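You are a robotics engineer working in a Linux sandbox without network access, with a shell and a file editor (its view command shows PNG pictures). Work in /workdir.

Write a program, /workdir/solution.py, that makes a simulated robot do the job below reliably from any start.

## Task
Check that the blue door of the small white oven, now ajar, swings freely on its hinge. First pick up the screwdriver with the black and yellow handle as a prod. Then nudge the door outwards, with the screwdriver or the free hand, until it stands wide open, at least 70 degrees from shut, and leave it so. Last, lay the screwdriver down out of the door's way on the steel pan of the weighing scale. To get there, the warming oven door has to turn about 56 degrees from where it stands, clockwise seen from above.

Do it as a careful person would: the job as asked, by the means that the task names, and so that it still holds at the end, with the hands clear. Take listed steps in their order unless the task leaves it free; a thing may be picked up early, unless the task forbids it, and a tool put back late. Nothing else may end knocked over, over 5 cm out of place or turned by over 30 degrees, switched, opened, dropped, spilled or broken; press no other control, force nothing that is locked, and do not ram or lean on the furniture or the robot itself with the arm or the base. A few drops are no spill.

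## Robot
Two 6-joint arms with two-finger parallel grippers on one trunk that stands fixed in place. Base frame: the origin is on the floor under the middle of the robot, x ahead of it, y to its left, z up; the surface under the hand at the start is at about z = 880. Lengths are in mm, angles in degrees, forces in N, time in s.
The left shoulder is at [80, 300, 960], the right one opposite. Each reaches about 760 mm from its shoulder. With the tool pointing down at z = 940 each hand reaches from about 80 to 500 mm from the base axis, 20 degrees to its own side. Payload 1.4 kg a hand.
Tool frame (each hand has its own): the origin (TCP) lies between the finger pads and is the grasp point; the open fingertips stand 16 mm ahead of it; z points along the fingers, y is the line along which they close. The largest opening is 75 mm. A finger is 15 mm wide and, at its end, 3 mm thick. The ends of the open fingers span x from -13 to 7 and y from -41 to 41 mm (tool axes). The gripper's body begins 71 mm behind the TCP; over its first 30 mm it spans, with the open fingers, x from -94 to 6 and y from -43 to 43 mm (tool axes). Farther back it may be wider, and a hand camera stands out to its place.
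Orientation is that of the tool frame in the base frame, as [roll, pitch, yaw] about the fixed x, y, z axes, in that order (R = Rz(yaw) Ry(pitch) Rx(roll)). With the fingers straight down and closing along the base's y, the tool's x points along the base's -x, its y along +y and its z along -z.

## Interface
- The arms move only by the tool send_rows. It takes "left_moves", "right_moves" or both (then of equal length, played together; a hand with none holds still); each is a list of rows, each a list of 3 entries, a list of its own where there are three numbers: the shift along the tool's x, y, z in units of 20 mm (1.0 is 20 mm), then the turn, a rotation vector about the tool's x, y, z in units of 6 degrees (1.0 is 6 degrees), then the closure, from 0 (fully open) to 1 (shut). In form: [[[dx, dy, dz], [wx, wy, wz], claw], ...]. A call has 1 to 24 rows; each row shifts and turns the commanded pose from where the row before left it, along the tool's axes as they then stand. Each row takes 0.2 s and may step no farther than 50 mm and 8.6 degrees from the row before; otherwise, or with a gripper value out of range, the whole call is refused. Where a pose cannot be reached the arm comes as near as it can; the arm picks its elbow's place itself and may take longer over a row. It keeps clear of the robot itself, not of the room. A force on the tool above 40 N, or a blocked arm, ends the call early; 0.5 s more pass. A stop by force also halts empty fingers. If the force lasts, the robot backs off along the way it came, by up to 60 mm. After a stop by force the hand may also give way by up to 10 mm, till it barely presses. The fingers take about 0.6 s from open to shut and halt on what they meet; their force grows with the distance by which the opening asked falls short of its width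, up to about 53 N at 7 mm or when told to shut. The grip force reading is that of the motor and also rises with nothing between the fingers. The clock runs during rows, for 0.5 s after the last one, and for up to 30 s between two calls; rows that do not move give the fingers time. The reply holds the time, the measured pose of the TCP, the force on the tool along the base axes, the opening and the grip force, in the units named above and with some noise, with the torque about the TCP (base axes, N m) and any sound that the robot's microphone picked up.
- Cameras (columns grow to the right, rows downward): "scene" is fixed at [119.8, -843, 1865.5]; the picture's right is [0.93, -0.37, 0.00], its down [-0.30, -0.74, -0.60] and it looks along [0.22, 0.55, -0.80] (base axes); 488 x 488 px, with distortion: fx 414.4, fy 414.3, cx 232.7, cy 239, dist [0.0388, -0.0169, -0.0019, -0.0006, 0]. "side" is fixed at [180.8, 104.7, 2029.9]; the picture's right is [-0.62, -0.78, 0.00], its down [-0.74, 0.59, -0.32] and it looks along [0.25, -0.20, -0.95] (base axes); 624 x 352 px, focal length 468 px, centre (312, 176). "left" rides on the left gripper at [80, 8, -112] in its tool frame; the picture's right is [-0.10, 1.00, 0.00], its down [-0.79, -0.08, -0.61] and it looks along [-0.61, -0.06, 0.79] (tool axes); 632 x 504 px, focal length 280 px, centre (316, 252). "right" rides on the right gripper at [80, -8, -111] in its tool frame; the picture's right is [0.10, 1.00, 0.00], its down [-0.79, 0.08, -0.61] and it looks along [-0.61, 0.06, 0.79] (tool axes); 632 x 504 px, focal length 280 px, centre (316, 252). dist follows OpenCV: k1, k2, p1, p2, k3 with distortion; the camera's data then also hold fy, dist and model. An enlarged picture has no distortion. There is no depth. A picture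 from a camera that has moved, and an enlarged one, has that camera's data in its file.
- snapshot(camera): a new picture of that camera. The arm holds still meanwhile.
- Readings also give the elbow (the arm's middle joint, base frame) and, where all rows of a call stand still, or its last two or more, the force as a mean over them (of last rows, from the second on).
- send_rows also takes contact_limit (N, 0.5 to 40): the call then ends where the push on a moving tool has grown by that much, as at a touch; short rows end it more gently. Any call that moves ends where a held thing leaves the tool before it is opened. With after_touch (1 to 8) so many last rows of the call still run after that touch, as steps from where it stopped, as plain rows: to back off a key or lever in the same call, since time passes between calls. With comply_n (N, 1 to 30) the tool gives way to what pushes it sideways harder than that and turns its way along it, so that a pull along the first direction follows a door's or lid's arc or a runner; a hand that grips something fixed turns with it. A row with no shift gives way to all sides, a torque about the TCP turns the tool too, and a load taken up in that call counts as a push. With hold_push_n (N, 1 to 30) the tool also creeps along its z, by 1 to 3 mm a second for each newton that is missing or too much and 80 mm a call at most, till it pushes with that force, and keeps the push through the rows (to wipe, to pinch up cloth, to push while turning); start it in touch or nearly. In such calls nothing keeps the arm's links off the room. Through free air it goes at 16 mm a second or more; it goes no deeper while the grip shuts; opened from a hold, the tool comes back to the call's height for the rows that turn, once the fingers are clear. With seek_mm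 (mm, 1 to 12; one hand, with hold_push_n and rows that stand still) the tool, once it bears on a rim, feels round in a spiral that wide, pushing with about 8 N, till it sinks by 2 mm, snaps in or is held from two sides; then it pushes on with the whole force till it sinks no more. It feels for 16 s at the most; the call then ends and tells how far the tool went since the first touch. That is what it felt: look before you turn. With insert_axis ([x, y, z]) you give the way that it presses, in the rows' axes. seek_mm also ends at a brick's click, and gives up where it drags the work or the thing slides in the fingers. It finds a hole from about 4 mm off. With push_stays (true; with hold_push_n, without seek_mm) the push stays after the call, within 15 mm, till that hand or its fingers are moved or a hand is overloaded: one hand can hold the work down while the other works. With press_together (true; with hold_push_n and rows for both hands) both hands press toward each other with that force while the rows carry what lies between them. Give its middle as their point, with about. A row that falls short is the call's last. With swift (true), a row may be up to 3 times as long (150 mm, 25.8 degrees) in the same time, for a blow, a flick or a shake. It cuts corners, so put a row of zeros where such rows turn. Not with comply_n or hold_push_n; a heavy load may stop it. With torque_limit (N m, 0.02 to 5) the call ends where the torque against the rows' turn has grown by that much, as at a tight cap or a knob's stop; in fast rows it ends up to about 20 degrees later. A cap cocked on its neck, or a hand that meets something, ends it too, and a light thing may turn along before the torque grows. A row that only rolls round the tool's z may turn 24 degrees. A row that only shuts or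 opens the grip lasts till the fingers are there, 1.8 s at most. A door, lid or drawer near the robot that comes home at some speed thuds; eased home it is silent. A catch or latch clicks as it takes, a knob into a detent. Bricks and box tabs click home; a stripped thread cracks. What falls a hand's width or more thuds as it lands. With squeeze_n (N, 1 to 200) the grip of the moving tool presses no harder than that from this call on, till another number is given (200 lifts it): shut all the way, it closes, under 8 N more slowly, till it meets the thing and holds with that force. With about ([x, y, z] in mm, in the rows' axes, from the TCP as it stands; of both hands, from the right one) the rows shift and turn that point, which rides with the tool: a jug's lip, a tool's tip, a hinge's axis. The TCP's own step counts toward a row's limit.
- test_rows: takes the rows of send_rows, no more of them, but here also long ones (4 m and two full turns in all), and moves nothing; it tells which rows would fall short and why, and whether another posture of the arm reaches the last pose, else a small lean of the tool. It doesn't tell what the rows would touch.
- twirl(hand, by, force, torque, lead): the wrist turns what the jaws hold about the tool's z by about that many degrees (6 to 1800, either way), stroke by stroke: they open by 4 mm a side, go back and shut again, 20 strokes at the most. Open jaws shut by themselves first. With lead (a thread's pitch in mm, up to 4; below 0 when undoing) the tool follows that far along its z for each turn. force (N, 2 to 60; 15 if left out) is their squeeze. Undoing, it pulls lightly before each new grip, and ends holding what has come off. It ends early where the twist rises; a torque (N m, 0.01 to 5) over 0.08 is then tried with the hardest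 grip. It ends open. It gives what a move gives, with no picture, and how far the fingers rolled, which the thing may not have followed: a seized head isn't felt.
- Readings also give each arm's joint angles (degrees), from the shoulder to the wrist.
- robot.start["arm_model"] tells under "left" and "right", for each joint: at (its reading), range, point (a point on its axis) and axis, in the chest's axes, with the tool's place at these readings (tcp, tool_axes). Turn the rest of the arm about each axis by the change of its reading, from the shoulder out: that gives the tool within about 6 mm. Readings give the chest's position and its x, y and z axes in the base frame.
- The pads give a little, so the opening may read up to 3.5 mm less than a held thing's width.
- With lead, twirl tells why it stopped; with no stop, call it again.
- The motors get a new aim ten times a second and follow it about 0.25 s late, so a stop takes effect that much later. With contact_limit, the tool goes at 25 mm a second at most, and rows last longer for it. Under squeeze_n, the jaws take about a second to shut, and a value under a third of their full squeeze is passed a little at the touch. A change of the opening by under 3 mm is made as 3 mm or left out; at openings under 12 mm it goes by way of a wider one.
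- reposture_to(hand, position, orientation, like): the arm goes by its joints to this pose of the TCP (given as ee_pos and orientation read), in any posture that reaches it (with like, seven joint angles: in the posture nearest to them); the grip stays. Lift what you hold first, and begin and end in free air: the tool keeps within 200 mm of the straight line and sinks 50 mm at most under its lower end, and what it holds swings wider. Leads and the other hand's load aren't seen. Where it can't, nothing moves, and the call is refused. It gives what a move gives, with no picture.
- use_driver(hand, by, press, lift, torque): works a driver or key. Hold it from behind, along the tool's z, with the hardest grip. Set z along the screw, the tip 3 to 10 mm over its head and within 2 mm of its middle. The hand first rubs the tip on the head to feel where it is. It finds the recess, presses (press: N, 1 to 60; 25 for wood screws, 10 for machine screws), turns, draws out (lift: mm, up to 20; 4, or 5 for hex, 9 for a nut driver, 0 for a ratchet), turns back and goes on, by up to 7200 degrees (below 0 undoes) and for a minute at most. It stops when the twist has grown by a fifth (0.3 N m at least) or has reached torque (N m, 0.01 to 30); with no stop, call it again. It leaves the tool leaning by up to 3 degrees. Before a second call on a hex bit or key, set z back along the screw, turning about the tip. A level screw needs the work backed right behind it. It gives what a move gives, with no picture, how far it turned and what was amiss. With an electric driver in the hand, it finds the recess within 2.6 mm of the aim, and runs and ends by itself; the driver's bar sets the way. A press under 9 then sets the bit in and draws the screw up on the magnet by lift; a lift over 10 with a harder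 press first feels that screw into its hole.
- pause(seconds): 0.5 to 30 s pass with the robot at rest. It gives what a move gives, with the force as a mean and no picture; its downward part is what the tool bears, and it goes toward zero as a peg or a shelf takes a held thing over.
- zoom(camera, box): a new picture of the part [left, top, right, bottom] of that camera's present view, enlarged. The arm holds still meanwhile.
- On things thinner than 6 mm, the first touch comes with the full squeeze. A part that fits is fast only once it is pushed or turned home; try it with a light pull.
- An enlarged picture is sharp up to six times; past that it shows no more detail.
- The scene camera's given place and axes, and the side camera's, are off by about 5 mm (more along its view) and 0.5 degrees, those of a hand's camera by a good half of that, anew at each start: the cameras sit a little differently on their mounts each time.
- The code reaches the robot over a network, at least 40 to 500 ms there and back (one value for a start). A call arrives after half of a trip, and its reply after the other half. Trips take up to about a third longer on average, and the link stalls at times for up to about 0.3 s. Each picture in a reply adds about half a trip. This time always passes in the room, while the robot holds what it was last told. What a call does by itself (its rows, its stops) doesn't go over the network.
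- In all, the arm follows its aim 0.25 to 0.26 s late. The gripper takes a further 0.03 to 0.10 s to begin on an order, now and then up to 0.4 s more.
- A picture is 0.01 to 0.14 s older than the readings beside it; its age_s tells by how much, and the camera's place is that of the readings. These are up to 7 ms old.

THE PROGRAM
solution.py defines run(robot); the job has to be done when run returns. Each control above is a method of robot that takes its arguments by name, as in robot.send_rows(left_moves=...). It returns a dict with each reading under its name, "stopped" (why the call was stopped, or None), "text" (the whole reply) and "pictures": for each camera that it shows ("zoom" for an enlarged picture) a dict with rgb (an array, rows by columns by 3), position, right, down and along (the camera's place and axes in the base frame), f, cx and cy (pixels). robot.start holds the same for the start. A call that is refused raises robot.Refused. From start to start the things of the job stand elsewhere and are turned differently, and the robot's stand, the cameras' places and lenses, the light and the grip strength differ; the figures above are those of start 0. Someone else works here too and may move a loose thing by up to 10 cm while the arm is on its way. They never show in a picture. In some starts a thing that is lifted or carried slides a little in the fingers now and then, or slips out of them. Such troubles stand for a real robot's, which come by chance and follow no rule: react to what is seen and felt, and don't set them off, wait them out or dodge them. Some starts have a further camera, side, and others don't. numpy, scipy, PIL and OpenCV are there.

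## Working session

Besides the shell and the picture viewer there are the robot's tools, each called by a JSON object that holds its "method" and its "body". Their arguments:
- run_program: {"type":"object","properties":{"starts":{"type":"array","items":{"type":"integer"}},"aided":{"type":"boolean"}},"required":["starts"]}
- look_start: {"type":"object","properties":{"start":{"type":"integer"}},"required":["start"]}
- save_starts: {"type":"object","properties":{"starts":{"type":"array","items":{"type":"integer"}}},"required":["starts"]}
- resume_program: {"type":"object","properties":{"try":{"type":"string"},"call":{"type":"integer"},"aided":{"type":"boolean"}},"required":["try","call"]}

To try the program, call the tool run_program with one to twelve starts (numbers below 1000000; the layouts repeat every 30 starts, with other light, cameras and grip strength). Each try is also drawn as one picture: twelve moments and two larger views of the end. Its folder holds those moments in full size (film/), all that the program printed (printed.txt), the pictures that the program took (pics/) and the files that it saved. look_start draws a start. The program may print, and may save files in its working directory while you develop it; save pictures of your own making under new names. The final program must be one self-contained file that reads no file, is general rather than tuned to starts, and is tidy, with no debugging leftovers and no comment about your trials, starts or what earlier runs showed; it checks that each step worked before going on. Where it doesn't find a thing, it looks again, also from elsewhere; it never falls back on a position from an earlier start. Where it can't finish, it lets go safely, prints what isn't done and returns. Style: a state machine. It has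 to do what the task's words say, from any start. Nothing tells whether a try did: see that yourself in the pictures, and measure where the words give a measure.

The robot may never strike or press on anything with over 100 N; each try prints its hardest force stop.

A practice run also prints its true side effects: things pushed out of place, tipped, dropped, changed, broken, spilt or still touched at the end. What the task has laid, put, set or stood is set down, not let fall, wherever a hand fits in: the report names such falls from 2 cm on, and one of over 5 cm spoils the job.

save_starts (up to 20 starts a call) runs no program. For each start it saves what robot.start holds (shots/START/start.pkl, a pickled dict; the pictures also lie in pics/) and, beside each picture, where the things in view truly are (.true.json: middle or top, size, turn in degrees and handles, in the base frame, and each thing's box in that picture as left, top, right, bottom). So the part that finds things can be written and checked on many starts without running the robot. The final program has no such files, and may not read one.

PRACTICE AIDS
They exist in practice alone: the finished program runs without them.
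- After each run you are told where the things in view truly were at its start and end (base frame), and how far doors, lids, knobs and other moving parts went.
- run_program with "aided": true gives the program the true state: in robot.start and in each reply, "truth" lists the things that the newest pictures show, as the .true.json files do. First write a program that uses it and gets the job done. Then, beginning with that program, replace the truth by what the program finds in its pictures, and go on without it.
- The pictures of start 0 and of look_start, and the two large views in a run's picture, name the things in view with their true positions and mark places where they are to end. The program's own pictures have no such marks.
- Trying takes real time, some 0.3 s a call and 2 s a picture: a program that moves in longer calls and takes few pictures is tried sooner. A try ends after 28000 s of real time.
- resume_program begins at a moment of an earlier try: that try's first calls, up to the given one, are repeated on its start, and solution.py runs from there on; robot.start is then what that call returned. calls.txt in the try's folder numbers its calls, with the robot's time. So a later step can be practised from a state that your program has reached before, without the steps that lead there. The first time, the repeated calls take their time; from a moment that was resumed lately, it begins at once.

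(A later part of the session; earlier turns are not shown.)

```bash
cd /workdir/dev; cat src/f_planning.py
```

```text
# ------------------------------------------------------------------------------------- planning

SAFE_GAP, LEAST_GAP = 35.0, 6.0
JOINT_WEIGHTS = np.array([1.0, 1.0, 0.7, 0.6, 0.6, 0.4])
HOVER, LIFT, RELEASE = 65.0, 48.0, 24.0
HANDLE_PLACES, OTHER_PLACES = (-24, -14, -5, 4, 14, 40), (-34, 70, 90, 110, 130)
EASY_JOB, EASY_PROD, HARDEST_PROD = 12.0, 7.0, 30.0

Grip = namedtuple("Grip", "opening load")
Pick = namedtuple("Pick", "cost arm opening grip hover")
Spots = namedtuple("Spots", "poses costs")
EMPTY = Grip(FULL_OPENING, None)


class Room:
    """What one arm and its load have to keep clear of. What has not been seen yet counts as taken."""

    def __init__(self, oven, angle, scale, rods):
        self.oven, self.angle, self.scale = oven, angle, scale
        self.shapes = {"plate": PLATE, "mast": Rod(MAST[0, :3], MAST[-1, :3], MAST[0, 3])}
        self.shapes.update((f"rod {i}", rod) for i, rod in enumerate(rods))
        clutter = (BENCH_Z - 200, BENCH_Z + 130)
        if oven is None:
            self.shapes["unseen"] = Box(BASE, (-2000, 2000), (-2000, 2000), (0, clutter[1] - 30))
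            return
        self.shapes.update(oven_boxes(oven, angle), **oven_fittings(oven, angle), **bench_boxes(oven))
        if scale is None:
            self.shapes["unseen"] = Box(oven, (520, 2000), (-320, 430), (clutter[0], PAN_Z))
        else:
            self.shapes.update(scale_boxes(scale), keys=scale_keys(scale),
                               behind=Box(scale, (-120, 900), (150, 600), clutter),
                               beside=Box(scale, (200, 900), (-270, 600), clutter))

    def gaps(self, arm, q, grip, touching=(), angle=None):
        """The free space round each sphere of the arm and its load.

        The fingers' ends and the load may come up to the shapes named in touching. The door may be
        given another angle for each posture.
        """
        links = arm.links(q)
        parts = arm.parts(links, grip.opening)
        if grip.load is not None:
            parts["load"] = (links[-1] @ grip.load).outward(DRIVER_SPHERES[:, :3]), DRIVER_SPHERES[:, 3]
        centres, radii = join(parts)
        names = np.repeat(list(parts), [len(part[1]) for part in parts.values()])
        shapes = dict(self.shapes)
        if angle is not None:
            shapes.update(oven_boxes(self.oven, angle), **oven_fittings(self.oven, angle))
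        gaps = np.full(centres.shape[:-1], np.inf)
        for name, shape in shapes.items():
            exempt = np.isin(names, ("fingers", "load")) * (name in touching)
            gaps = np.minimum(gaps, shape.distance(centres) + 1e3 * exempt)
        for rod, first in zip(arm.rods(links), ("wrist", "camera", "load")):
            if first in parts:
                beyond = np.argmax(names == first)
                gaps[..., beyond:] = np.minimum(gaps[..., beyond:], rod.distance(centres[..., beyond:, :]))
        return gaps - radii

    def faults(self, arm, q, grip, touching=(), angle=None):
        """What is wrong with each posture, as a list of numbers that are zero where all is well."""
        gaps = self.gaps(arm, q, grip, touching, angle)
        crowded = excess(SAFE_GAP - gaps) / SAFE_GAP + excess(12.0 - gaps) / 4.0
        strained = excess(12.0 - arm.leeway(q)) / 16.0 + excess(5.0 - arm.leeway(q))
        return np.concatenate([crowded, strained], -1)

    def drop_faults(self, arm, q, grip):
        """A load is carried low and over the free part of the bench."""
        _, y, z = np.moveaxis(self.oven.inward((arm.tool(q) @ grip.load).origin), -1, 0)
        return excess(np.stack([(BENCH_FRONT + 60.0 - y) / 50.0, (y + 40.0) / 150.0, (z - PAN_Z - 20.0) / 120.0], -1))


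def path_cost(path, faults, stiffness):
    return squares(faults(path)).sum(-1) + stiffness * squares(np.diff(path, axis=-2) * JOINT_WEIGHTS).sum(-1)


def resample(path, places):
    """The postures at these places along a path, where its own postures are at 0, 1, 2 and so on."""
    return np.column_stack([np.interp(places, np.arange(len(path)), joint) for joint in path.T])


def subdivide(path, times):
    return resample(path, np.linspace(0, len(path) - 1, times * (len(path) - 1) + 1))


def evenly_spaced(path):
    length = np.r_[0.0, np.cumsum(norm(np.diff(path, axis=0) * JOINT_WEIGHTS) + 1e-9)]
    return resample(path, np.interp(np.linspace(0.0, length[-1], len(path)), length, range(len(path))))


def refine(path, faults, stiffness, taut):
    """Bends a path in joint space until it is short and has few faults.

    A taut path keeps its ends and its even spacing, so that it cannot step over an obstacle.
    """
    count = len(path)
    steps = np.kron(np.diff(np.eye(count), axis=0), np.diag(JOINT_WEIGHTS))
    spring = stiffness * steps.T @ steps
    free = slice(6, -6) if taut else slice(None)
    cost, damping = path_cost(path, faults, stiffness), 0.003
    for _ in range(30):
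        values = faults(path + np.vstack([np.zeros(6), 0.05 * np.eye(6)])[:, None])
        slopes = np.moveaxis(values[1:] - values[0], 0, 1) / 0.05
        gradient = (spring @ path.ravel() + apply(slopes, values[0]).ravel())[free]
        if taut:
            slopes = np.dstack([slopes, 3.0 * unit(np.gradient(path, axis=0) * JOINT_WEIGHTS ** 2)])
        curvature = (spring + block_diag(*(slopes @ np.swapaxes(slopes, 1, 2))))[free, free]
        dampings = damping * np.array([0.2, 1.0, 5.0, 25.0, 125.0])
        trials = np.tile(path.ravel(), (len(dampings), 1))
        trials[:, free] -= [np.linalg.solve(curvature + d * np.eye(len(gradient)), gradient) for d in dampings]
        trials = np.array([evenly_spaced(trial) if taut else trial for trial in trials.reshape(-1, count, 6)])
        costs = path_cost(trials, faults, stiffness)
        best = np.argmin(costs)
        gain, damping = cost - costs[best], dampings[best]
        if gain > 0:
            path, cost = trials[best], costs[best]
        if gain < 0.002 * cost and (best < len(dampings) - 1 or damping > 10.0):
            break
    return path, cost


def plan_escape(room, arm, start, grip):
    """Short moves that free a crowded arm without bringing any part of it closer to anything."""
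    moves = RANDOM.normal(size=(400, 6)) * 8.0 * (RANDOM.random((400, 6)) < 0.4)
    path = [start]
    while len(path) < 5 and room.gaps(arm, path[-1], grip).min() < LEAST_GAP:
        q = path[-1] + moves[:, None] * np.array([0.0, 0.15, 0.4, 0.7, 1.0])[:, None]
        gaps = room.gaps(arm, q, grip)
        harmless = (gaps > np.minimum(gaps[:, :1], 12.0) - 0.5).all((1, 2))
        costs = squares(room.faults(arm, q[:, -1], grip)) + squares(moves / 30.0)
        path.append(q[np.argmin(np.where(harmless, costs, np.inf)), -1])


def plan_transit(room, arm, start, goal, grip):
    """Paths in joint space through free air, best first."""
    def faults(q):
        found = room.faults(arm, q, grip)
        return found if grip.load is None else np.concatenate([found, room.drop_faults(arm, q, grip)], -1)

    escape = plan_escape(room, arm, start, grip)
    start = escape[-1]
    count = int(np.clip(norm((goal - start) * JOINT_WEIGHTS) / 4.0, 10, 36))
    phase = np.linspace(0.0, np.pi, count)[:, None]
    detours = RANDOM.normal(size=(2, 150, 1, 6)) * np.linspace(0.0, 25.0, 150)[:, None, None] / JOINT_WEIGHTS
    seeds = np.linspace(start, goal, count) + np.sin(phase) * detours[0] + 0.4 * np.sin(2 * phase) * detours[1]
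    seeds = np.array([evenly_spaced(seed) for seed in seeds])
    stiffness = count / 1500.0
    order = np.argsort(path_cost(seeds, faults, stiffness))
    ends = np.array([start, goal])
    least_gap = np.minimum(LEAST_GAP, room.gaps(arm, ends, grip).min(0) - 3.0)
    least_leeway = np.minimum(2.0, arm.leeway(ends).min(0) - 0.5)
    for batch in np.split(order[:18], 3):
        for path, _ in sorted((refine(seeds[i], faults, stiffness, True) for i in batch), key=lambda result: result[1]):
            dense = subdivide(path, 5)
            if (room.gaps(arm, dense, grip) > least_gap).all() and (arm.leeway(dense) > least_leeway).all():
                yield np.vstack([escape, path[1:]])


def tip_at_door(room, arm, q, grip):
    """Where the blade is: the door angle at which it touches, its distance from the hinge, its height and its way."""
    driver = room.oven.inverse() @ arm.tool(q) @ grip.load
    tip = driver.origin + TIP * driver.axes[..., 0]
    radius = norm(tip[..., :2])
    angle = np.degrees(np.arcsin(DOOR_HALF_THICKNESS / np.maximum(radius, 50.0))) - bearing(tip)
    return angle, radius, tip[..., 2], apply(turn(2, angle), driver.axes[..., 0])


def plan_prod(room, arm, grip, guesses=2):
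    """A path on which the blade comes up to the door's inner face and pushes it open, with its cost.

    Up to so many first guesses are refined, until one of them gives an easy path.
    """
    angles = np.linspace(room.angle - 9.0, DOOR_AIM, 9)

    def faults(q, wanted=angles):
        angle, radius, height, way = tip_at_door(room, arm, q, grip)
        astray = [(angle - wanted) / 1.5, excess(np.abs(radius - 245.0) - 45.0) / 4.0, (radius - 270.0) / 150.0,
                  excess(BENCH_Z + 65.0 - height) / 4.0, excess(height - BENCH_Z - 250.0) / 4.0,
                  excess(0.8 + way[..., 1]) * 2.0 + excess(0.45 + way[..., 1]) * 10.0]
        crowded = room.faults(arm, q, grip, ("door", "handle"), np.maximum(angle, room.angle))
        return np.concatenate([np.stack(astray, -1), crowded, room.drop_faults(arm, q, grip)], -1)

    def serves(q):
        angle, radius, _, _ = tip_at_door(room, arm, q, grip)
        clear = room.gaps(arm, q, grip, ("door", "handle"), np.maximum(angle, room.angle)).min() > LEAST_GAP
        opens = angle[0] < room.angle - 4.0 and angle[-1] > DOOR_REQUIRED + 7.0 and radius.max() < DOOR_WIDTH - 25.0
        return clear and opens and arm.leeway(q).min() > 2.0

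    heading, dip, roll = grid(range(150, 241, 22), (-25, 0, 25), range(0, 360, 15)).T
    axes = (room.oven.axes @ turn(2, heading) @ turn(1, dip) @ turn(0, roll))[:, None]
    tips = door_frame(room.oven, angles).outward([[270.0, DOOR_HALF_THICKNESS, BENCH_Z + 110.0]])[:, 0]
    seeds = arm.solve(Frame(tips - TIP * axes[..., 0], axes) @ grip.load.inverse())
    seeds = seeds[np.argsort(squares(excess(-arm.leeway(seeds))).sum(-1), kind="stable")[:150]]
    seeds = np.clip(seeds, arm.low + 5.0, arm.high - 5.0)
    order = np.argsort(path_cost(seeds[:, ::4], lambda q: faults(q, angles[::4]), 0.0005))
    best, least = None, HARDEST_PROD
    for count, seed in enumerate(seeds[order[:guesses]]):
        if count > 1 and least < EASY_PROD:
            break
        path, cost = refine(seed, faults, 0.002, False)
        if cost < least and serves(subdivide(path, 3)):
            best, least = path, cost
    return best, np.inf if best is None else least


def approach_costs(room, arm, low, high, grip):
    """Costs of the straight ways between the tool poses low and high; infinite where there is none."""
    q = np.stack([arm.solve(low.moved(share * (high.origin - low.origin))) for share in (0.0, 0.4, 1.0)], 1)
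    costs = np.full(len(q), np.inf)
    touching = ("bench",) if (low.origin[:, 2] < PAN_Z - 10.0).any() else ("bench", "scale", "pan")
    able = np.flatnonzero(arm.leeway(q).min((1, 2)) > 4.0)
    clear = able[room.gaps(arm, q[able], grip, touching).min((1, 2), initial=np.inf) > 2.0]
    costs[clear] = squares(room.faults(arm, q[clear], grip, touching)).mean(-1)
    return costs


def grasp_poses(side, pitch, roll, twist, place, opening):
    """Tool poses in the frame of the lying screwdriver, with the fingertips just above what it lies on.

    The hand leans by pitch towards the butt and by roll to the side; side says which way round it
    is, and twist how far it is turned from square. Also returns how far the fingers reach down
    past the screwdriver's axis.
    """
    leaning = turn(2, twist) @ turn(0, roll)
    axes = leaning @ turn(1, 180.0 - pitch) @ turn(2, side)
    tips = Frame(np.zeros(3), axes).outward(grid((-13, 7), (-opening / 2 - 3, opening / 2 + 3), (16,)))
    raised = (2.0 - REST_HEIGHT - tips[..., 2].min(-1)) / np.cos(np.radians(roll))
    bite = -dot(tips, leaning[..., None, :, 2]).min(-1) - raised
    return Frame(np.stack([place, 0 * place, 0 * place], -1) + raised[..., None] * leaning[..., 2], axes), bite


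def retreat(tool):
    """The way back from a grasp: half along the fingers and half upwards."""
    return unit(UP - tool.axes[..., 2])


def backed_off(tool, distance):
    return tool.moved(distance * retreat(tool))


def sight_costs(arm, grasps, opening):
    """What it costs that the hand's camera would see the handle end-on, behind the fingers or not at all."""
    seen = (backed_off(grasps, HOVER / 2) @ arm.lens).inward(grid((0, 45), [0], [0]))
    down = seen[..., 1] / np.maximum(seen[..., 2], 1.0)
    lost = excess(-0.7 - down) + excess(down + 0.15) * (opening < 45.0)
    steepness = np.degrees(np.arccos(np.abs(unit((grasps @ arm.lens).origin)[..., 0])))
    return 4.0 * lost.sum(-1) + (excess(28.0 - steepness) / 10.0) ** 2 + excess(9.0 - steepness) * 10.0


def list_picks(room, arm, driver, tried, places, twists):
    """Ways to take the screwdriver at one of these places along it: the best for each side and pitch.

    Grasps like those that have been tried in vain cost more.
    """
    picks = {}
    for place, spare in grid(places, (30.0, 16.0)):
        width = driver_width(place)
        choices = grid((0, 180), range(-50, 51, 10), (0, -7, 7, -14, 14, -21, 21, -30, 30), twists, [place])
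        grasps, bite = grasp_poses(*choices.T, width + spare)
        choices, grasps, bite = (part[bite > 4.0] for part in (choices, grasps, bite))
        tools = driver @ grasps
        hovers = backed_off(tools, HOVER)
        costs = approach_costs(room, arm, tools, hovers, Grip(width + spare, None))
        costs += sight_costs(arm, grasps, width + spare)
        costs += ((13.5 - bite) / 4.5) ** 2 + (choices[:, 1] / 50.0) ** 2 + (choices[:, 3] / 8.0) ** 2
        costs += min(((place + 5.0) / 18.0) ** 2, 6.0) + (30.0 - spare) / 14.0
        for change in (load @ grasps for load in tried):
            costs += 2.0 / (1.0 + squares(change.origin / 20.0) + squares(spin_of(change.axes) / 15.0))
        for i in np.flatnonzero(np.isfinite(costs)):
            kind = tuple(choices[i, :2])
            if kind not in picks or costs[i] < picks[kind].cost:
                picks[kind] = Pick(costs[i], arm, width + spare, Grip(width, grasps[i].inverse()), hovers[i])
    return sorted(picks.values(), key=lambda pick: pick.cost)


def plan_laying(room, arm, grip, spots, now=None):
    """The best way to lay the screwdriver at one of these spots, rolled as need be: the tool's pose and the cost."""
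    tools = spots.poses[:, None] @ Frame(np.zeros(3), turn(0, np.arange(-45.0, 46.0, 15.0))) @ grip.load.inverse()
    q = arm.solve(tools)
    costs = spots.costs[:, None] + (tools.axes[..., 2, 1] / 0.35) ** 2
    if now is not None:
        costs += squares((q - now) * JOINT_WEIGHTS / 100.0)
    able = arm.leeway(q).min(-1) > 4.0
    tools, costs = tools[able], costs[able]
    best, least = None, np.inf
    for batch in np.array_split(np.argsort(costs), len(costs) // 100 + 1):
        if not len(batch) or costs[batch[0]] > least - 0.3:
            break
        low = tools[batch]
        total = (costs[batch] + approach_costs(room, arm, low, low.moved(LIFT * UP), grip)
                 + approach_costs(room, arm, low, backed_off(low, LIFT), Grip(grip.opening + RELEASE, None)))
        if total.min() < least:
            best, least = low[np.argmin(total)], total.min()
    return best, least


def on_pan(scale):
    """Spots where the screwdriver lies well inside the pan; those near its middle cost the least."""
    x, y, yaw = grid(range(-90, 91, 30), range(-90, 91, 30), range(0, 360, 15)).T
    lying = Frame.level(x, y, yaw, PAN_Z + REST_HEIGHT)
    inside = (np.abs(lying.outward([[BUTT, 0, 0], [TIP, 0, 0]])[..., :2]).max(-1) < (112.0, 125.0)).all(-1)
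    middle = lying.outward([[30.0, 0, 0]])[:, 0, :2]
    return Spots(scale @ lying[inside], squares(middle[inside] / 45.0))


def finishing_cost(room, arm, grip, with_prod):
    """What the rest of the job costs with this grip."""
    cost = plan_laying(room, arm, grip, on_pan(room.scale))[1]
    return cost + plan_prod(room, arm, grip)[1] if with_prod and np.isfinite(cost) else cost


def in_the_open(room, arm, with_prod):
    """Spots on the free bench, each with what it costs this arm to take the screwdriver there and finish the job."""
    x, y, yaw = grid(range(360, 601, 40), range(-190, -99, 30), range(0, 360, 15)).T
    lying = Frame.level(x, y, yaw, BENCH_Z + REST_HEIGHT)
    inside = lying.outward([[BUTT, 0, 0], [TIP, 0, 0]])[..., 1].min(-1) > BENCH_FRONT + 30.0
    lying = room.oven @ lying[inside]
    costs = 25.0 + norm(lying.origin - arm.foot) / 50.0
    width = driver_width(0.0)
    grasps, _ = grasp_poses(*grid((0, 180), (-20, 0, 15, 30), [0], [0], [-5]).T, width + 30.0)
    for grasp in grasps:
        tools = lying @ grasp
        taking = approach_costs(room, arm, tools, backed_off(tools, HOVER), Grip(width + 30.0, None))
        costs = np.minimum(costs, 2.0 * taking + finishing_cost(room, arm, Grip(width, grasp.inverse()), with_prod))
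    return Spots(lying, costs + excess(-160.0 - y[inside]) / 30.0)


def choose_pick(room, arm, driver, tried, with_prod):
    """The grasp on the handle that is best for all that is left to do, and what all that costs."""
    best, least = None, np.inf
    for pick in list_picks(room, arm, driver, tried, HANDLE_PLACES, [0]):
        if pick.cost + 1.0 > least:
            break
        cost = pick.cost + finishing_cost(room, arm, pick.grip, with_prod)
        if cost < least:
            best, least = pick, cost
    return best, least


def choose_relay(rooms, driver, tried, spots):
    """The best grasp, by either hand and anywhere on the screwdriver, to lay it at one of the spots, and the cost."""
    picks = [pick for arm, room in rooms.items()
             for pick in list_picks(room, arm, driver, tried, HANDLE_PLACES + OTHER_PLACES, (0, -12, 12, -24, 24))]
    best, least = None, np.inf
    for pick in sorted(picks, key=lambda pick: pick.cost):
        if pick.cost + spots.costs.min() > least:
            break
        cost = pick.cost + plan_laying(rooms[pick.arm], pick.arm, pick.grip, spots)[1]
        if cost < least:
            best, least = pick, cost
    return best, least


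def raised_postures(bearings):
    """Postures with the hand high and close in, its camera looking out and down."""
    return np.array([[angle, 0.0, 85.0, 80.0, 90.0, 0.0] for angle in bearings])


def standby_posture(room, arm, now, eye):
    """A raised posture that keeps the arm off the bench, off the door's sweep and out of the camera's way."""
    postures = raised_postures(np.arange(-90.0, 91.0, 10.0))
    costs = squares(room.faults(arm, postures, EMPTY)) + squares((postures - now)[:, :1] / 120.0)
    if room.oven is None:
        return postures[np.argmin(costs + squares((postures[:, :1] - 60.0 * arm.side) / 20.0))]
    centres, radii = join(arm.parts(arm.links(postures), FULL_OPENING))
    costs += squares(excess(radii + 60.0 - work_space(room.oven).distance(centres)) / 200.0)
    for point in room.oven.outward(grid(range(50, 951, 100), (-220, -120, -20), [PAN_Z])):
        costs += 0.3 * (Rod(eye, point, 10.0).distance(centres) < radii).any(-1)
    return postures[np.argmin(costs)]


def work_space(oven):
    """Where the door swings and the working hand goes."""
    return Box(oven, (-100, 950), (-380, 430), (0, 2000))
```

```bash
cd /workdir/dev; cat src/a_geometry.py src/b_arm.py src/c_things.py src/d_views.py
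```

```text
"""Opens the oven door with the screwdriver as a prod, then lays the screwdriver on the scale.

Lengths are in mm and angles in degrees, in the robot's base frame. The oven, its door, the scale
and the screwdriver are found by fitting their shapes to the pictures. Every motion is planned
against these shapes, and a state machine (class Job) checks each step before it takes the next.
"""
from collections import namedtuple

import cv2
import numpy as np
from scipy.linalg import block_diag
from scipy.spatial.transform import Rotation

# ------------------------------------------------------------------------------------ geometry

BENCH_Z = 880.0
UP = np.array([0.0, 0.0, 1.0])
RANDOM = np.random.default_rng(0)


def turn(axis, degrees):
    """Rotation matrices about the coordinate axis 0, 1 or 2, for any array of angles."""
    a = np.radians(np.asarray(degrees, float))
    i, j = (axis + 1) % 3, (axis + 2) % 3
    m = np.zeros(a.shape + (3, 3))
    m[..., axis, axis] = 1.0
    m[..., i, i] = m[..., j, j] = np.cos(a)
    m[..., j, i] = np.sin(a)
    m[..., i, j] = -np.sin(a)
    return m


def spin(rotation_vector):
    return Rotation.from_rotvec(rotation_vector, degrees=True).as_matrix()


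def spin_of(matrix):
    return Rotation.from_matrix(matrix).as_rotvec(degrees=True)


def apply(matrix, vector):
    return (matrix @ np.asarray(vector, float)[..., None])[..., 0]


def dot(a, b):
    return np.einsum("...i,...i->...", a, b)


def squares(values):
    return dot(values, values)


def norm(vector):
    return np.sqrt(squares(vector))


def unit(vector):
    return vector / (norm(vector)[..., None] + 1e-12)


def wrap(degrees):
    return (np.asarray(degrees) + 180.0) % 360.0 - 180.0


def bearing(vector):
    return np.degrees(np.arctan2(vector[..., 1], vector[..., 0]))


def excess(value):
    return np.maximum(value, 0.0)


def grid(*axes):
    """All combinations of the given values, one to a row."""
    return np.stack(np.meshgrid(*axes, indexing="ij"), -1).reshape(-1, len(axes)).astype(float)


class Frame:
    """A place and an orientation; either may be a whole array of them."""

    def __init__(self, origin, axes):
        self.origin, self.axes = np.asarray(origin, float), np.asarray(axes, float)

    @staticmethod
    def level(x, y, yaw, z=0.0):
        return Frame(np.stack(np.broadcast_arrays(x, y, z), -1), turn(2, yaw))

    def __getitem__(self, index):
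        return Frame(self.origin[index], self.axes[index])

    def __matmul__(self, other):
        return Frame(self.origin + apply(self.axes, other.origin), self.axes @ other.axes)

    def inverse(self):
        back = np.swapaxes(self.axes, -1, -2)
        return Frame(-apply(back, self.origin), back)

    def moved(self, shift):
        return Frame(self.origin + shift, self.axes)

    def outward(self, points):
        return np.asarray(points, float) @ np.swapaxes(self.axes, -1, -2) + self.origin[..., None, :]

    def inward(self, points):
        return (points - (self.origin if self.origin.ndim == 1 else self.origin[..., None, :])) @ self.axes


BASE = Frame(np.zeros(3), np.eye(3))


def camera_frame(picture):
    return Frame(picture["position"], np.column_stack([picture[axis] for axis in ("right", "down", "along")]))


class Box:
    """A box that spans the ranges x, y and z of a frame."""

    def __init__(self, frame, x, y, z):
        self.frame = frame
        self.low, self.high = np.array([x, y, z], float).T

    def corners(self):
        return self.frame.outward(grid(*zip(self.low, self.high)))

    def distance(self, points):
        """Signed distance: negative inside."""
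        p = self.frame.inward(points)
        x, y, z = (np.maximum(self.low[k] - p[..., k], p[..., k] - self.high[k]) for k in range(3))
        outside = np.sqrt(excess(x) ** 2 + excess(y) ** 2 + excess(z) ** 2)
        return outside + np.minimum(np.maximum(np.maximum(x, y), z), 0.0)

    def hides(self, points, eye):
        """Whether the box stands between the eye and each point."""
        start = self.frame.inward(eye)
        way = self.frame.inward(points) - start + 1e-9
        a, b = (self.low + 1.0 - start) / way, (self.high - 1.0 - start) / way
        enter, leave = np.minimum(a, b).max(-1), np.maximum(a, b).min(-1)
        return (enter < leave) & (enter < 1.0) & (leave > 0.0)


class Rod:
    """A rod with round ends; its ends may be whole arrays of points."""

    def __init__(self, start, end, radius):
        self.start, self.radius = np.asarray(start, float)[..., None, :], radius
        self.way = np.asarray(end, float)[..., None, :] - self.start

    def distance(self, points):
        offset = points - self.start
        along = np.clip(dot(offset, self.way) / squares(self.way), 0.0, 1.0)
        return norm(offset - along[..., None] * self.way) - self.radius


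def beads(start, end, radius, count):
    """A row of spheres, each given as x, y, z and radius."""
    return np.column_stack([np.linspace(start, end, count), np.linspace(*np.broadcast_to(radius, 2), count)])


# ------------------------------------------------------------------------------------- the arms

FULL_OPENING = 75.0
SHOULDER_OUT, UPPER_ARM, FOREARM, WRIST = 20.0, 264.0, np.array([245.0, 0.0, 60.0]), 74.0
TCP_FROM_WRIST = np.array([44.0, 0.0, 166.3])
TOOL_AXES = np.array([[0.0, 0.0, 1.0], [0.0, 1.0, 0.0], [-1.0, 0.0, 0.0]])
NEARLY_STRAIGHT_ELBOW, NEARLY_FOLDED_WRIST = 24.0, 10.0
PLATE = Box(BASE, (-78, 162), (-432, 432), (797, 859))
MAST = beads((-40, 0, 880), (-40, 0, 1540), 38, 12)


def finger_spheres(opening):
    """The fingers, in the tool's frame: first their ends, then their roots."""
    half = opening / 2
    ends = np.vstack([beads((2, half + 2, 12), (-2, half + 4, -2), (4, 7), 2),
                      beads((-9, half + 2, 12), (-14, half + 5, -4), (4, 7), 2), [[-5, half + 8, -16, 10]]])
    roots = np.vstack([beads((-6, half + 13, -33), (-8, half + 19, -50), (12, 15), 2),
                       beads((-24, half + 9, -22), (-42, half + 13, -40), (11, 13), 2),
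                       beads((-12, half + 18, -62), (-80, half + 18, -62), 15, 4)])
    return [np.vstack([part, part * [1, -1, 1, 1]]) for part in (ends, roots)]


def join(parts):
    """All centres and all radii of several groups of spheres."""
    centres, radii = zip(*parts.values())
    return np.concatenate(centres, -2), np.concatenate(radii)


class Arm:
    """Kinematics and a sphere model of one arm. Joint angles count as on the right arm."""

    UPPER = beads((0, 0, 105), (0, 0, UPPER_ARM), 45, 4)
    FORE = np.vstack([[[25, 0, 45, 45]], beads((70, 0, 60), FOREARM, 38, 5)])
    WRIST_MOTORS = np.vstack([beads((40, 0, 0), (WRIST, 0, 0), 40, 2), [[WRIST, 0, 62, 42]]])
    PALM = np.vstack([np.column_stack([grid((-76, -44, -12), (-27, 0, 27), (-84,)), np.full(9, 22.0)]),
                      beads((-44, 0, -110), (-44, 0, -170), 33, 3), beads((-5, -24, -67), (-5, 24, -67), 12, 4),
                      [[-82, 0, -110, 20]]])

    def __init__(self, name, start):
        self.name = name
        self.side = 1.0 if name == "left" else -1.0
        self.foot = np.array([60.0, 300.0 * self.side, 960.0])
        ranges = np.delete(np.array(start["arm_model"][name]["range"], float), 2, 0)
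        self.low, self.high = np.sort([self.mirrored(end) for end in ranges.T], 0)
        self.low[2], self.low[4], self.high[4] = NEARLY_STRAIGHT_ELBOW, NEARLY_FOLDED_WRIST, 180 - NEARLY_FOLDED_WRIST
        self.lens = self.tool_in(start).inverse() @ camera_frame(start["pictures"][name])
        camera = self.lens.origin
        self.camera = np.vstack([beads((0, camera[1], -125), camera * [0.65, 1, 1] - 8 * UP, 10, 3),
                                 [[*(camera + [8, 0, -10]), 21]]])

    def mirrored(self, angles):
        if self.side < 0:
            return np.array(angles, float)
        return np.array([-1, 1, 1, 1, -1, -1]) * angles + np.array([0, 0, 0, 0, 180.0, 0])

    def joints_in(self, reply):
        return self.mirrored(np.delete(np.array(reply[self.name + "_joint angles"], float), 2))

    def tool_in(self, reply):
        axes = Rotation.from_euler("xyz", reply[self.name + "_orientation"], degrees=True).as_matrix()
        return Frame(reply[self.name + "_ee_pos"], axes)

    def links(self, q):
        """Frames of the upper arm, the forearm, the wrist and the tool."""
        plane = turn(2, q[..., 0])
        upper = Frame(self.foot + SHOULDER_OUT * plane[..., 0], plane @ turn(1, q[..., 1]))
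        fore = upper @ Frame(UPPER_ARM * UP, turn(1, q[..., 2] - 90.0))
        wrist = fore @ Frame(FOREARM, turn(1, q[..., 3]))
        hand = turn(2, 90.0 - q[..., 4]) @ turn(0, q[..., 5]) @ TOOL_AXES
        tool = wrist @ Frame(np.array([WRIST, 0.0, 0.0]) + apply(hand, TCP_FROM_WRIST), hand)
        return upper, fore, wrist, tool

    def tool(self, q):
        return self.links(q)[-1]

    def solve(self, tool):
        """Joint angles for tool poses; a pose out of reach gives an elbow beyond its limit."""
        centre = tool.origin - apply(tool.axes, TCP_FROM_WRIST) - self.foot
        q1 = bearing(centre)
        axes = turn(2, -q1) @ tool.axes
        pitch = np.degrees(np.arctan2(-axes[..., 2, 2], axes[..., 0, 2]))
        q5 = 90.0 - np.degrees(np.arcsin(np.clip(axes[..., 1, 2], -1.0, 1.0)))
        rest = turn(2, q5 - 90.0) @ turn(1, -pitch) @ axes @ TOOL_AXES.T
        q6 = np.degrees(np.arctan2(rest[..., 2, 1], rest[..., 1, 1]))
        out = norm(centre[..., :2]) - SHOULDER_OUT - WRIST * np.cos(np.radians(pitch))
        up = centre[..., 2] + WRIST * np.sin(np.radians(pitch))
        span, fore = np.hypot(out, up), norm(FOREARM)
        bend = np.arccos(np.clip((span ** 2 - UPPER_ARM ** 2 - fore ** 2) / (2 * UPPER_ARM * fore), -1, 1))
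        q2 = np.degrees(np.arctan2(out, up) - np.arctan2(fore * np.sin(bend), UPPER_ARM + fore * np.cos(bend)))
        q3 = np.degrees(bend + np.arctan2(FOREARM[2], FOREARM[0]))
        q4 = wrap(pitch - q2 - q3 + 90.0)
        return np.stack([q1, q2, q3, q4, q5, q6], -1)

    def leeway(self, q):
        """How far each joint is from its nearer limit."""
        return np.minimum(q - self.low, self.high - q)

    def parts(self, links, opening):
        """The spheres that cover the arm, part by part, as centres and radii."""
        upper, fore, wrist, tool = links
        ends, roots = finger_spheres(opening)
        parts = {"upper": (upper, self.UPPER), "fore": (fore, self.FORE), "wrist": (wrist, self.WRIST_MOTORS),
                 "camera": (tool, self.camera), "hand": (tool, np.vstack([self.PALM, roots])), "fingers": (tool, ends)}
        return {name: (frame.outward(spheres[:, :3]), spheres[:, 3]) for name, (frame, spheres) in parts.items()}

    def rods(self, links):
        """A coarser model: the column, the upper arm, the forearm, the hand and its camera."""
        upper, fore, wrist, tool = links
        bend, palm, lens = np.moveaxis(tool.outward([(-44, 0, -166), (-40, 0, -45), self.camera[-1, :3]]), -2, 0)
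        return [Rod(self.foot - 90 * UP, self.foot, 48.0), Rod(upper.origin, fore.origin, 45.0),
                Rod(fore.origin + 50 * fore.axes[..., 2], wrist.origin, 42.0),
                Rod(bend, palm, 75.0), Rod(bend, lens, 25.0)]


# ------------------------------------------------------------------------------------ the things

DOOR_AJAR, DOOR_REQUIRED, DOOR_AIM = 30.0, 70.0, 86.0
DOOR_WIDTH, DOOR_HALF_THICKNESS = 334.0, 9.0
PAN_Z = BENCH_Z + 50.0
BENCH_FRONT = -270.0

# The screwdriver's frame: origin in the middle of the black grip, x towards the blade.
BUTT, CAP_END, NECK, COLLAR_END, BLADE, TIP = -52.0, -32.0, 31.0, 55.0, 145.0, 161.0
PROFILE = np.array([(BUTT, 0.0), (-51.2, 7.0), (-49.8, 11.5), (-47.0, 14.3), (-42.0, 15.8), (-33.0, 16.0),
                    (-14.0, 15.9), (0.0, 15.6), (10.0, 15.0), (20.0, 13.6), (31.0, 11.9), (38.0, 12.4),
                    (45.0, 13.0), (50.0, 12.6), (53.5, 10.0), (COLLAR_END, 5.0)])
REST_HEIGHT, SHAFT_RADIUS, BALANCE_POINT = 15.5, 3.0, 20.0
# The spheres grow towards the blade, which strays the most when the handle shifts in the fingers.
DRIVER_SPHERES = np.vstack([beads((-35, 0, 0), (42, 0, 0), (17, 14), 5),
                            beads((65, 0, 0), (TIP - 6, 0, 0), (7, 15), 6)])


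def handle_radius(x):
    return np.interp(x, *PROFILE.T)


def handle_skin(x, around):
    """Points on the handle at x along it and at this angle from its z axis, with their normals."""
    radial = turn(0, around)[..., 2]
    along = np.array([1.0, 0.0, 0.0])
    slope = (handle_radius(x + 0.5) - handle_radius(x - 0.5))[:, None]
    return x[:, None] * along + handle_radius(x)[:, None] * radial, unit(radial - slope * along)


def driver_width(x):
    return 2.0 * float(handle_radius(x) if x < COLLAR_END else SHAFT_RADIUS)


def driver_frame(x, y, z, yaw, dip=0.0):
    return Frame(np.stack(np.broadcast_arrays(x, y, z), -1), turn(2, yaw) @ turn(1, dip))


def driver_pose(frame):
    """The place, the yaw and the dip that give this frame of the screwdriver."""
    return np.r_[frame.origin, bearing(frame.axes[:, 0]), -np.degrees(np.arcsin(frame.axes[2, 0]))]


def resting(supports, x, y, yaw):
    """The height and the dip with which the screwdriver rests at these places; it may lean on a support's edge."""
    along, dips = np.arange(BUTT + 10, TIP, 12.0), np.arange(-24.0, 25.0, 3.0)
    points = Frame.level(x, y, yaw).outward(grid(along, [0], [0]))
    floor = np.max([box.high[2] * (box.distance(points + (box.high[2] - 6.0) * UP) < -5.0) for box in supports], 0)
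    lowest = floor + np.where(along < COLLAR_END, REST_HEIGHT, SHAFT_RADIUS)
    slopes = np.tan(np.radians(dips))
    balance_heights = (lowest[..., None, :] + np.outer(slopes, along - BALANCE_POINT)).max(-1)
    best = np.argmin(balance_heights, -1)
    return balance_heights.min(-1) + BALANCE_POINT * slopes[best], dips[best]


def door_frame(oven, angle):
    """The door's frame: x from the hinge to the free edge, y towards the inner side."""
    return oven @ Frame(np.zeros(3), turn(2, -np.asarray(angle, float)))


def door_box(frame):
    return Box(frame, (3, DOOR_WIDTH), (-DOOR_HALF_THICKNESS, DOOR_HALF_THICKNESS), (BENCH_Z + 25, BENCH_Z + 295))


def oven_boxes(oven, angle):
    """The oven's frame has its origin under the hinge, x along the shut door and y into the oven."""
    height = (BENCH_Z + 17, BENCH_Z + 300)
    return {"door": door_box(door_frame(oven, angle)),
            "body": Box(oven, (1, 450), (10, 331), height),
            "panel": Box(oven, (340, 450), (-9, 13), height)}


def oven_fittings(oven, angle):
    return {"handle": Box(door_frame(oven, angle), (290, 318), (-58, 0), (BENCH_Z + 85, BENCH_Z + 225)),
            "dial": Box(oven, (368, 422), (-39, 0), (BENCH_Z + 78, BENCH_Z + 132)),
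            "brackets": Box(oven, (440, 474), (22, 320), (BENCH_Z, BENCH_Z + 30))}


def bench_boxes(oven):
    return {"bench": Box(oven, (-20, 2000), (BENCH_FRONT, 430), (0, BENCH_Z)),
            "back wall": Box(oven, (-900, 2000), (430, 900), (0, 3000)),
            "side wall": Box(oven, (-900, -200), (-2000, 900), (0, 3000))}


def scale_boxes(scale):
    """The scale's frame has its origin under the middle of the pan, and y away from the keys."""
    return {"scale": Box(scale, (-148, 148), (-212, 145), (BENCH_Z + 8, BENCH_Z + 34)),
            "pan": Box(scale, (-142, 142), (-139, 139), (BENCH_Z + 36, PAN_Z))}


def scale_keys(scale):
    return Box(scale, (35, 135), (-205, -155), (BENCH_Z, BENCH_Z + 45))


# ------------------------------------------------------------------------------------- pictures

Edges = namedtuple("Edges", "view locate normals looks")


class View:
    """A picture with its camera. Colours are kept as yellowness, brightness and redness (logarithmic)."""

    def __init__(self, picture, correction=BASE):
        self.frame = correction @ camera_frame(picture)
        self.focal = np.array([picture["f"], picture.get("fy", picture["f"])], float)
        self.centre = np.array([picture["cx"], picture["cy"]], float) - 0.5
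        self.lens = np.array(picture.get("dist", np.zeros(5)), float)
        red, green, blue = np.log(np.moveaxis(np.asarray(picture["rgb"], np.float32), -1, 0) + 12.0)
        self.colour = np.dstack([(red + green) / 2 - blue, (red + green + blue) / 3, red - green])
        self.colour = cv2.GaussianBlur(self.colour, (0, 0), 0.7)
        self.size = np.array(self.colour.shape[1::-1])
        self.open = np.ones(self.colour.shape[:2], np.float32)

    def depth(self, points):
        return self.frame.inward(points)[..., 2]

    def pixels(self, points, frame=None):
        p = (frame or self.frame).inward(points)
        x, y = np.moveaxis(np.clip(p[..., :2] / np.maximum(p[..., 2:], 1e-3), -20, 20), -1, 0)
        k1, k2, p1, p2, k3 = self.lens
        r2 = np.minimum(x * x + y * y, 1.5)
        gain = 1 + r2 * (k1 + r2 * (k2 + r2 * k3))
        bent = [x * gain + 2 * p1 * x * y + p2 * (r2 + 2 * x * x), y * gain + 2 * p2 * x * y + p1 * (r2 + 2 * y * y)]
        return np.stack(bent, -1) * self.focal + self.centre

    def on_level(self, pixels, z):
        """Where the rays through these pixels meet the height z."""
        flat = (np.reshape(pixels, (-1, 1, 2)) - self.centre) / self.focal
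        flat = cv2.undistortPoints(flat, np.eye(3), self.lens)[:, 0]
        rays = np.column_stack([flat, np.ones(len(flat))]) @ self.frame.axes.T
        return self.frame.origin + rays * ((z - self.frame.origin[2]) / np.minimum(rays[:, 2], -0.02))[:, None]

    def cover(self, centres, radii):
        """Marks the parts of the picture that these spheres hide."""
        depth = self.depth(centres)
        front = depth > radii + 5.0
        for pixel, size in zip(self.pixels(centres[front]), self.focal[0] * radii[front] / depth[front]):
            cv2.circle(self.open, (int(round(pixel[0])), int(round(pixel[1]))), int(size + 1), 0.0, -1)

    @staticmethod
    def sample(image, pixels):
        """Values of an image at these pixels, zero outside it."""
        flat = np.reshape(pixels, (-1, 2)).astype(np.float32)
        padded = np.pad(flat, ((0, 512 - len(flat) % 512), (0, 0))).reshape(-1, 512, 2)
        values = cv2.remap(image, padded, None, cv2.INTER_LINEAR, borderMode=cv2.BORDER_CONSTANT)
        return values.reshape((-1,) + image.shape[2:])[:len(flat)].reshape(pixels.shape[:-1] + image.shape[2:])

    def shows(self, points, boxes=()):
        seen = self.sample(self.open, self.pixels(points)) > 0.99
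        for box in boxes:
            seen &= ~box.hides(points, self.frame.origin)
        return seen

    def find_edges(self, pixels, normals, looks, reach):
        """Searches along each normal for a colour step (inside minus outside) that has the expected look."""
        steps = np.arange(-reach - 2, reach + 3)
        line = pixels[:, None] + steps[:, None] * normals[:, None]
        value = (self.sample(self.colour, line) * looks[:, None]).sum(-1)
        clear = self.sample(self.open, line) > 0.99
        rise = (value[:, :-2] - value[:, 2:]) * (clear[:, :-2] & clear[:, 2:])
        near = np.exp(-0.5 * (steps[2:-2] / (reach + 0.5)) ** 2)
        best = np.argmax(rise[:, 1:-1] * near, 1) + 1
        left, peak, right = (rise[np.arange(len(best)), best + k] for k in (-1, 0, 1))
        offset = steps[best + 1] + np.clip(0.5 * (left - right) / np.minimum(left - 2 * peak + right, -1e-6), -1, 1)
        return offset, np.clip((peak - 0.03) / 0.12, 0.0, 1.0)


def fit_edges(outline, guess, mean, spread, reaches):
    """Adjusts parameters until the edges that outline(parameters) predicts lie on those in the pictures.

    The parameters are held near mean as far as spread says. Returns them with the share of the
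    predicted edge points that were found, and the number of these points.
    """
    params, mean, spread = (np.array(v, float) for v in (guess, mean, spread))
    share, count = 0.0, 0
    for reach in reaches:
        groups = [edges for edges in outline(params) if len(edges.normals)]
        if not groups:
            return params, 0.0, 0

        def across(p):
            return np.concatenate([(edges.locate(p) * edges.normals).sum(1) for edges in groups])

        found = [e.view.find_edges(e.locate(params), e.normals, e.looks, reach) for e in groups]
        offset, strength = (np.concatenate(part) for part in zip(*found))
        now = across(params)
        slope = np.column_stack([(across(params + 0.01 * step) - now) / 0.01 for step in np.diag(spread)])
        prior, change = (mean - params) / spread, np.zeros(len(params))
        for width in np.geomspace(reach, max(0.8, reach / 5), 6):
            weight = 0.3 * strength / (1 + ((offset - slope @ change) / width) ** 2) ** 2 / max(1.0, width / 2) ** 2
            change = np.linalg.solve((slope.T * weight) @ slope + np.eye(len(params)),
                                     (slope.T * weight) @ offset + prior)
        params = params + change * spread
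        share, count = np.mean((np.abs(offset - slope @ change) < 1.5) & (strength > 0.3)), len(offset)
    return params, share, count


def box_outline(view, box, others, spacing=12.0):
    """Points on the visible outline of a box, in its frame, with their outward normals in the picture."""
    eye = box.frame.inward(view.frame.origin)
    ends = np.array([box.low, box.high])
    faces = np.array([eye < box.low, eye > box.high])
    points, ways = [np.empty((0, 3))], [np.empty((0, 3))]
    for axis, a, b in grid(range(3), range(2), range(2)).astype(int):
        i, j = (axis + 1) % 3, (axis + 2) % 3
        run = np.arange(box.low[axis] + spacing, box.high[axis] - 0.6 * spacing, spacing)
        if faces[a, i] != faces[b, j]:
            edge = np.empty((len(run), 3))
            edge[:, axis], edge[:, i], edge[:, j] = run, ends[a, i], ends[b, j]
            points.append(edge)
            ways.append(np.tile(np.eye(3)[axis], (len(run), 1)))
    points, ways = np.vstack(points), np.vstack(ways)
    seen = view.shows(box.frame.outward(points), others)
    points, ways = points[seen], ways[seen]
    here = view.pixels(box.frame.outward(points))
    normals = unit(view.pixels(box.frame.outward(points + ways)) - here)[:, ::-1] * [1, -1]
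    inward = view.pixels(box.frame.outward(points + unit(ends.mean(0) - points))) - here
    return points, -normals * np.sign((normals * inward).sum(1))[:, None]


def box_edges(view, shapes, params, looks, camera=None):
    """Edges of the boxes shapes(params) that have a look; camera(params) may give the camera's frame."""
    boxes = shapes(params)
    parts = {name: box_outline(view, boxes[name], [b for n, b in boxes.items() if n != name]) for name in looks}

    def locate(p):
        moved = shapes(p)
        points = np.vstack([moved[name].frame.outward(part[0]) for name, part in parts.items()])
        return view.pixels(points, camera(p) if camera else None)

    return Edges(view, locate, np.vstack([part[1] for part in parts.values()]),
                 np.vstack([np.tile(looks[name], (len(part[0]), 1)) for name, part in parts.items()]))


def nudged(frame, pivot, six):
    """A frame turned about a pivot by the last three of six numbers and shifted by the first three."""
    rotation = spin(six[3:])
    return Frame(pivot + six[:3] + rotation @ (frame.origin - pivot), rotation @ frame.axes)
```

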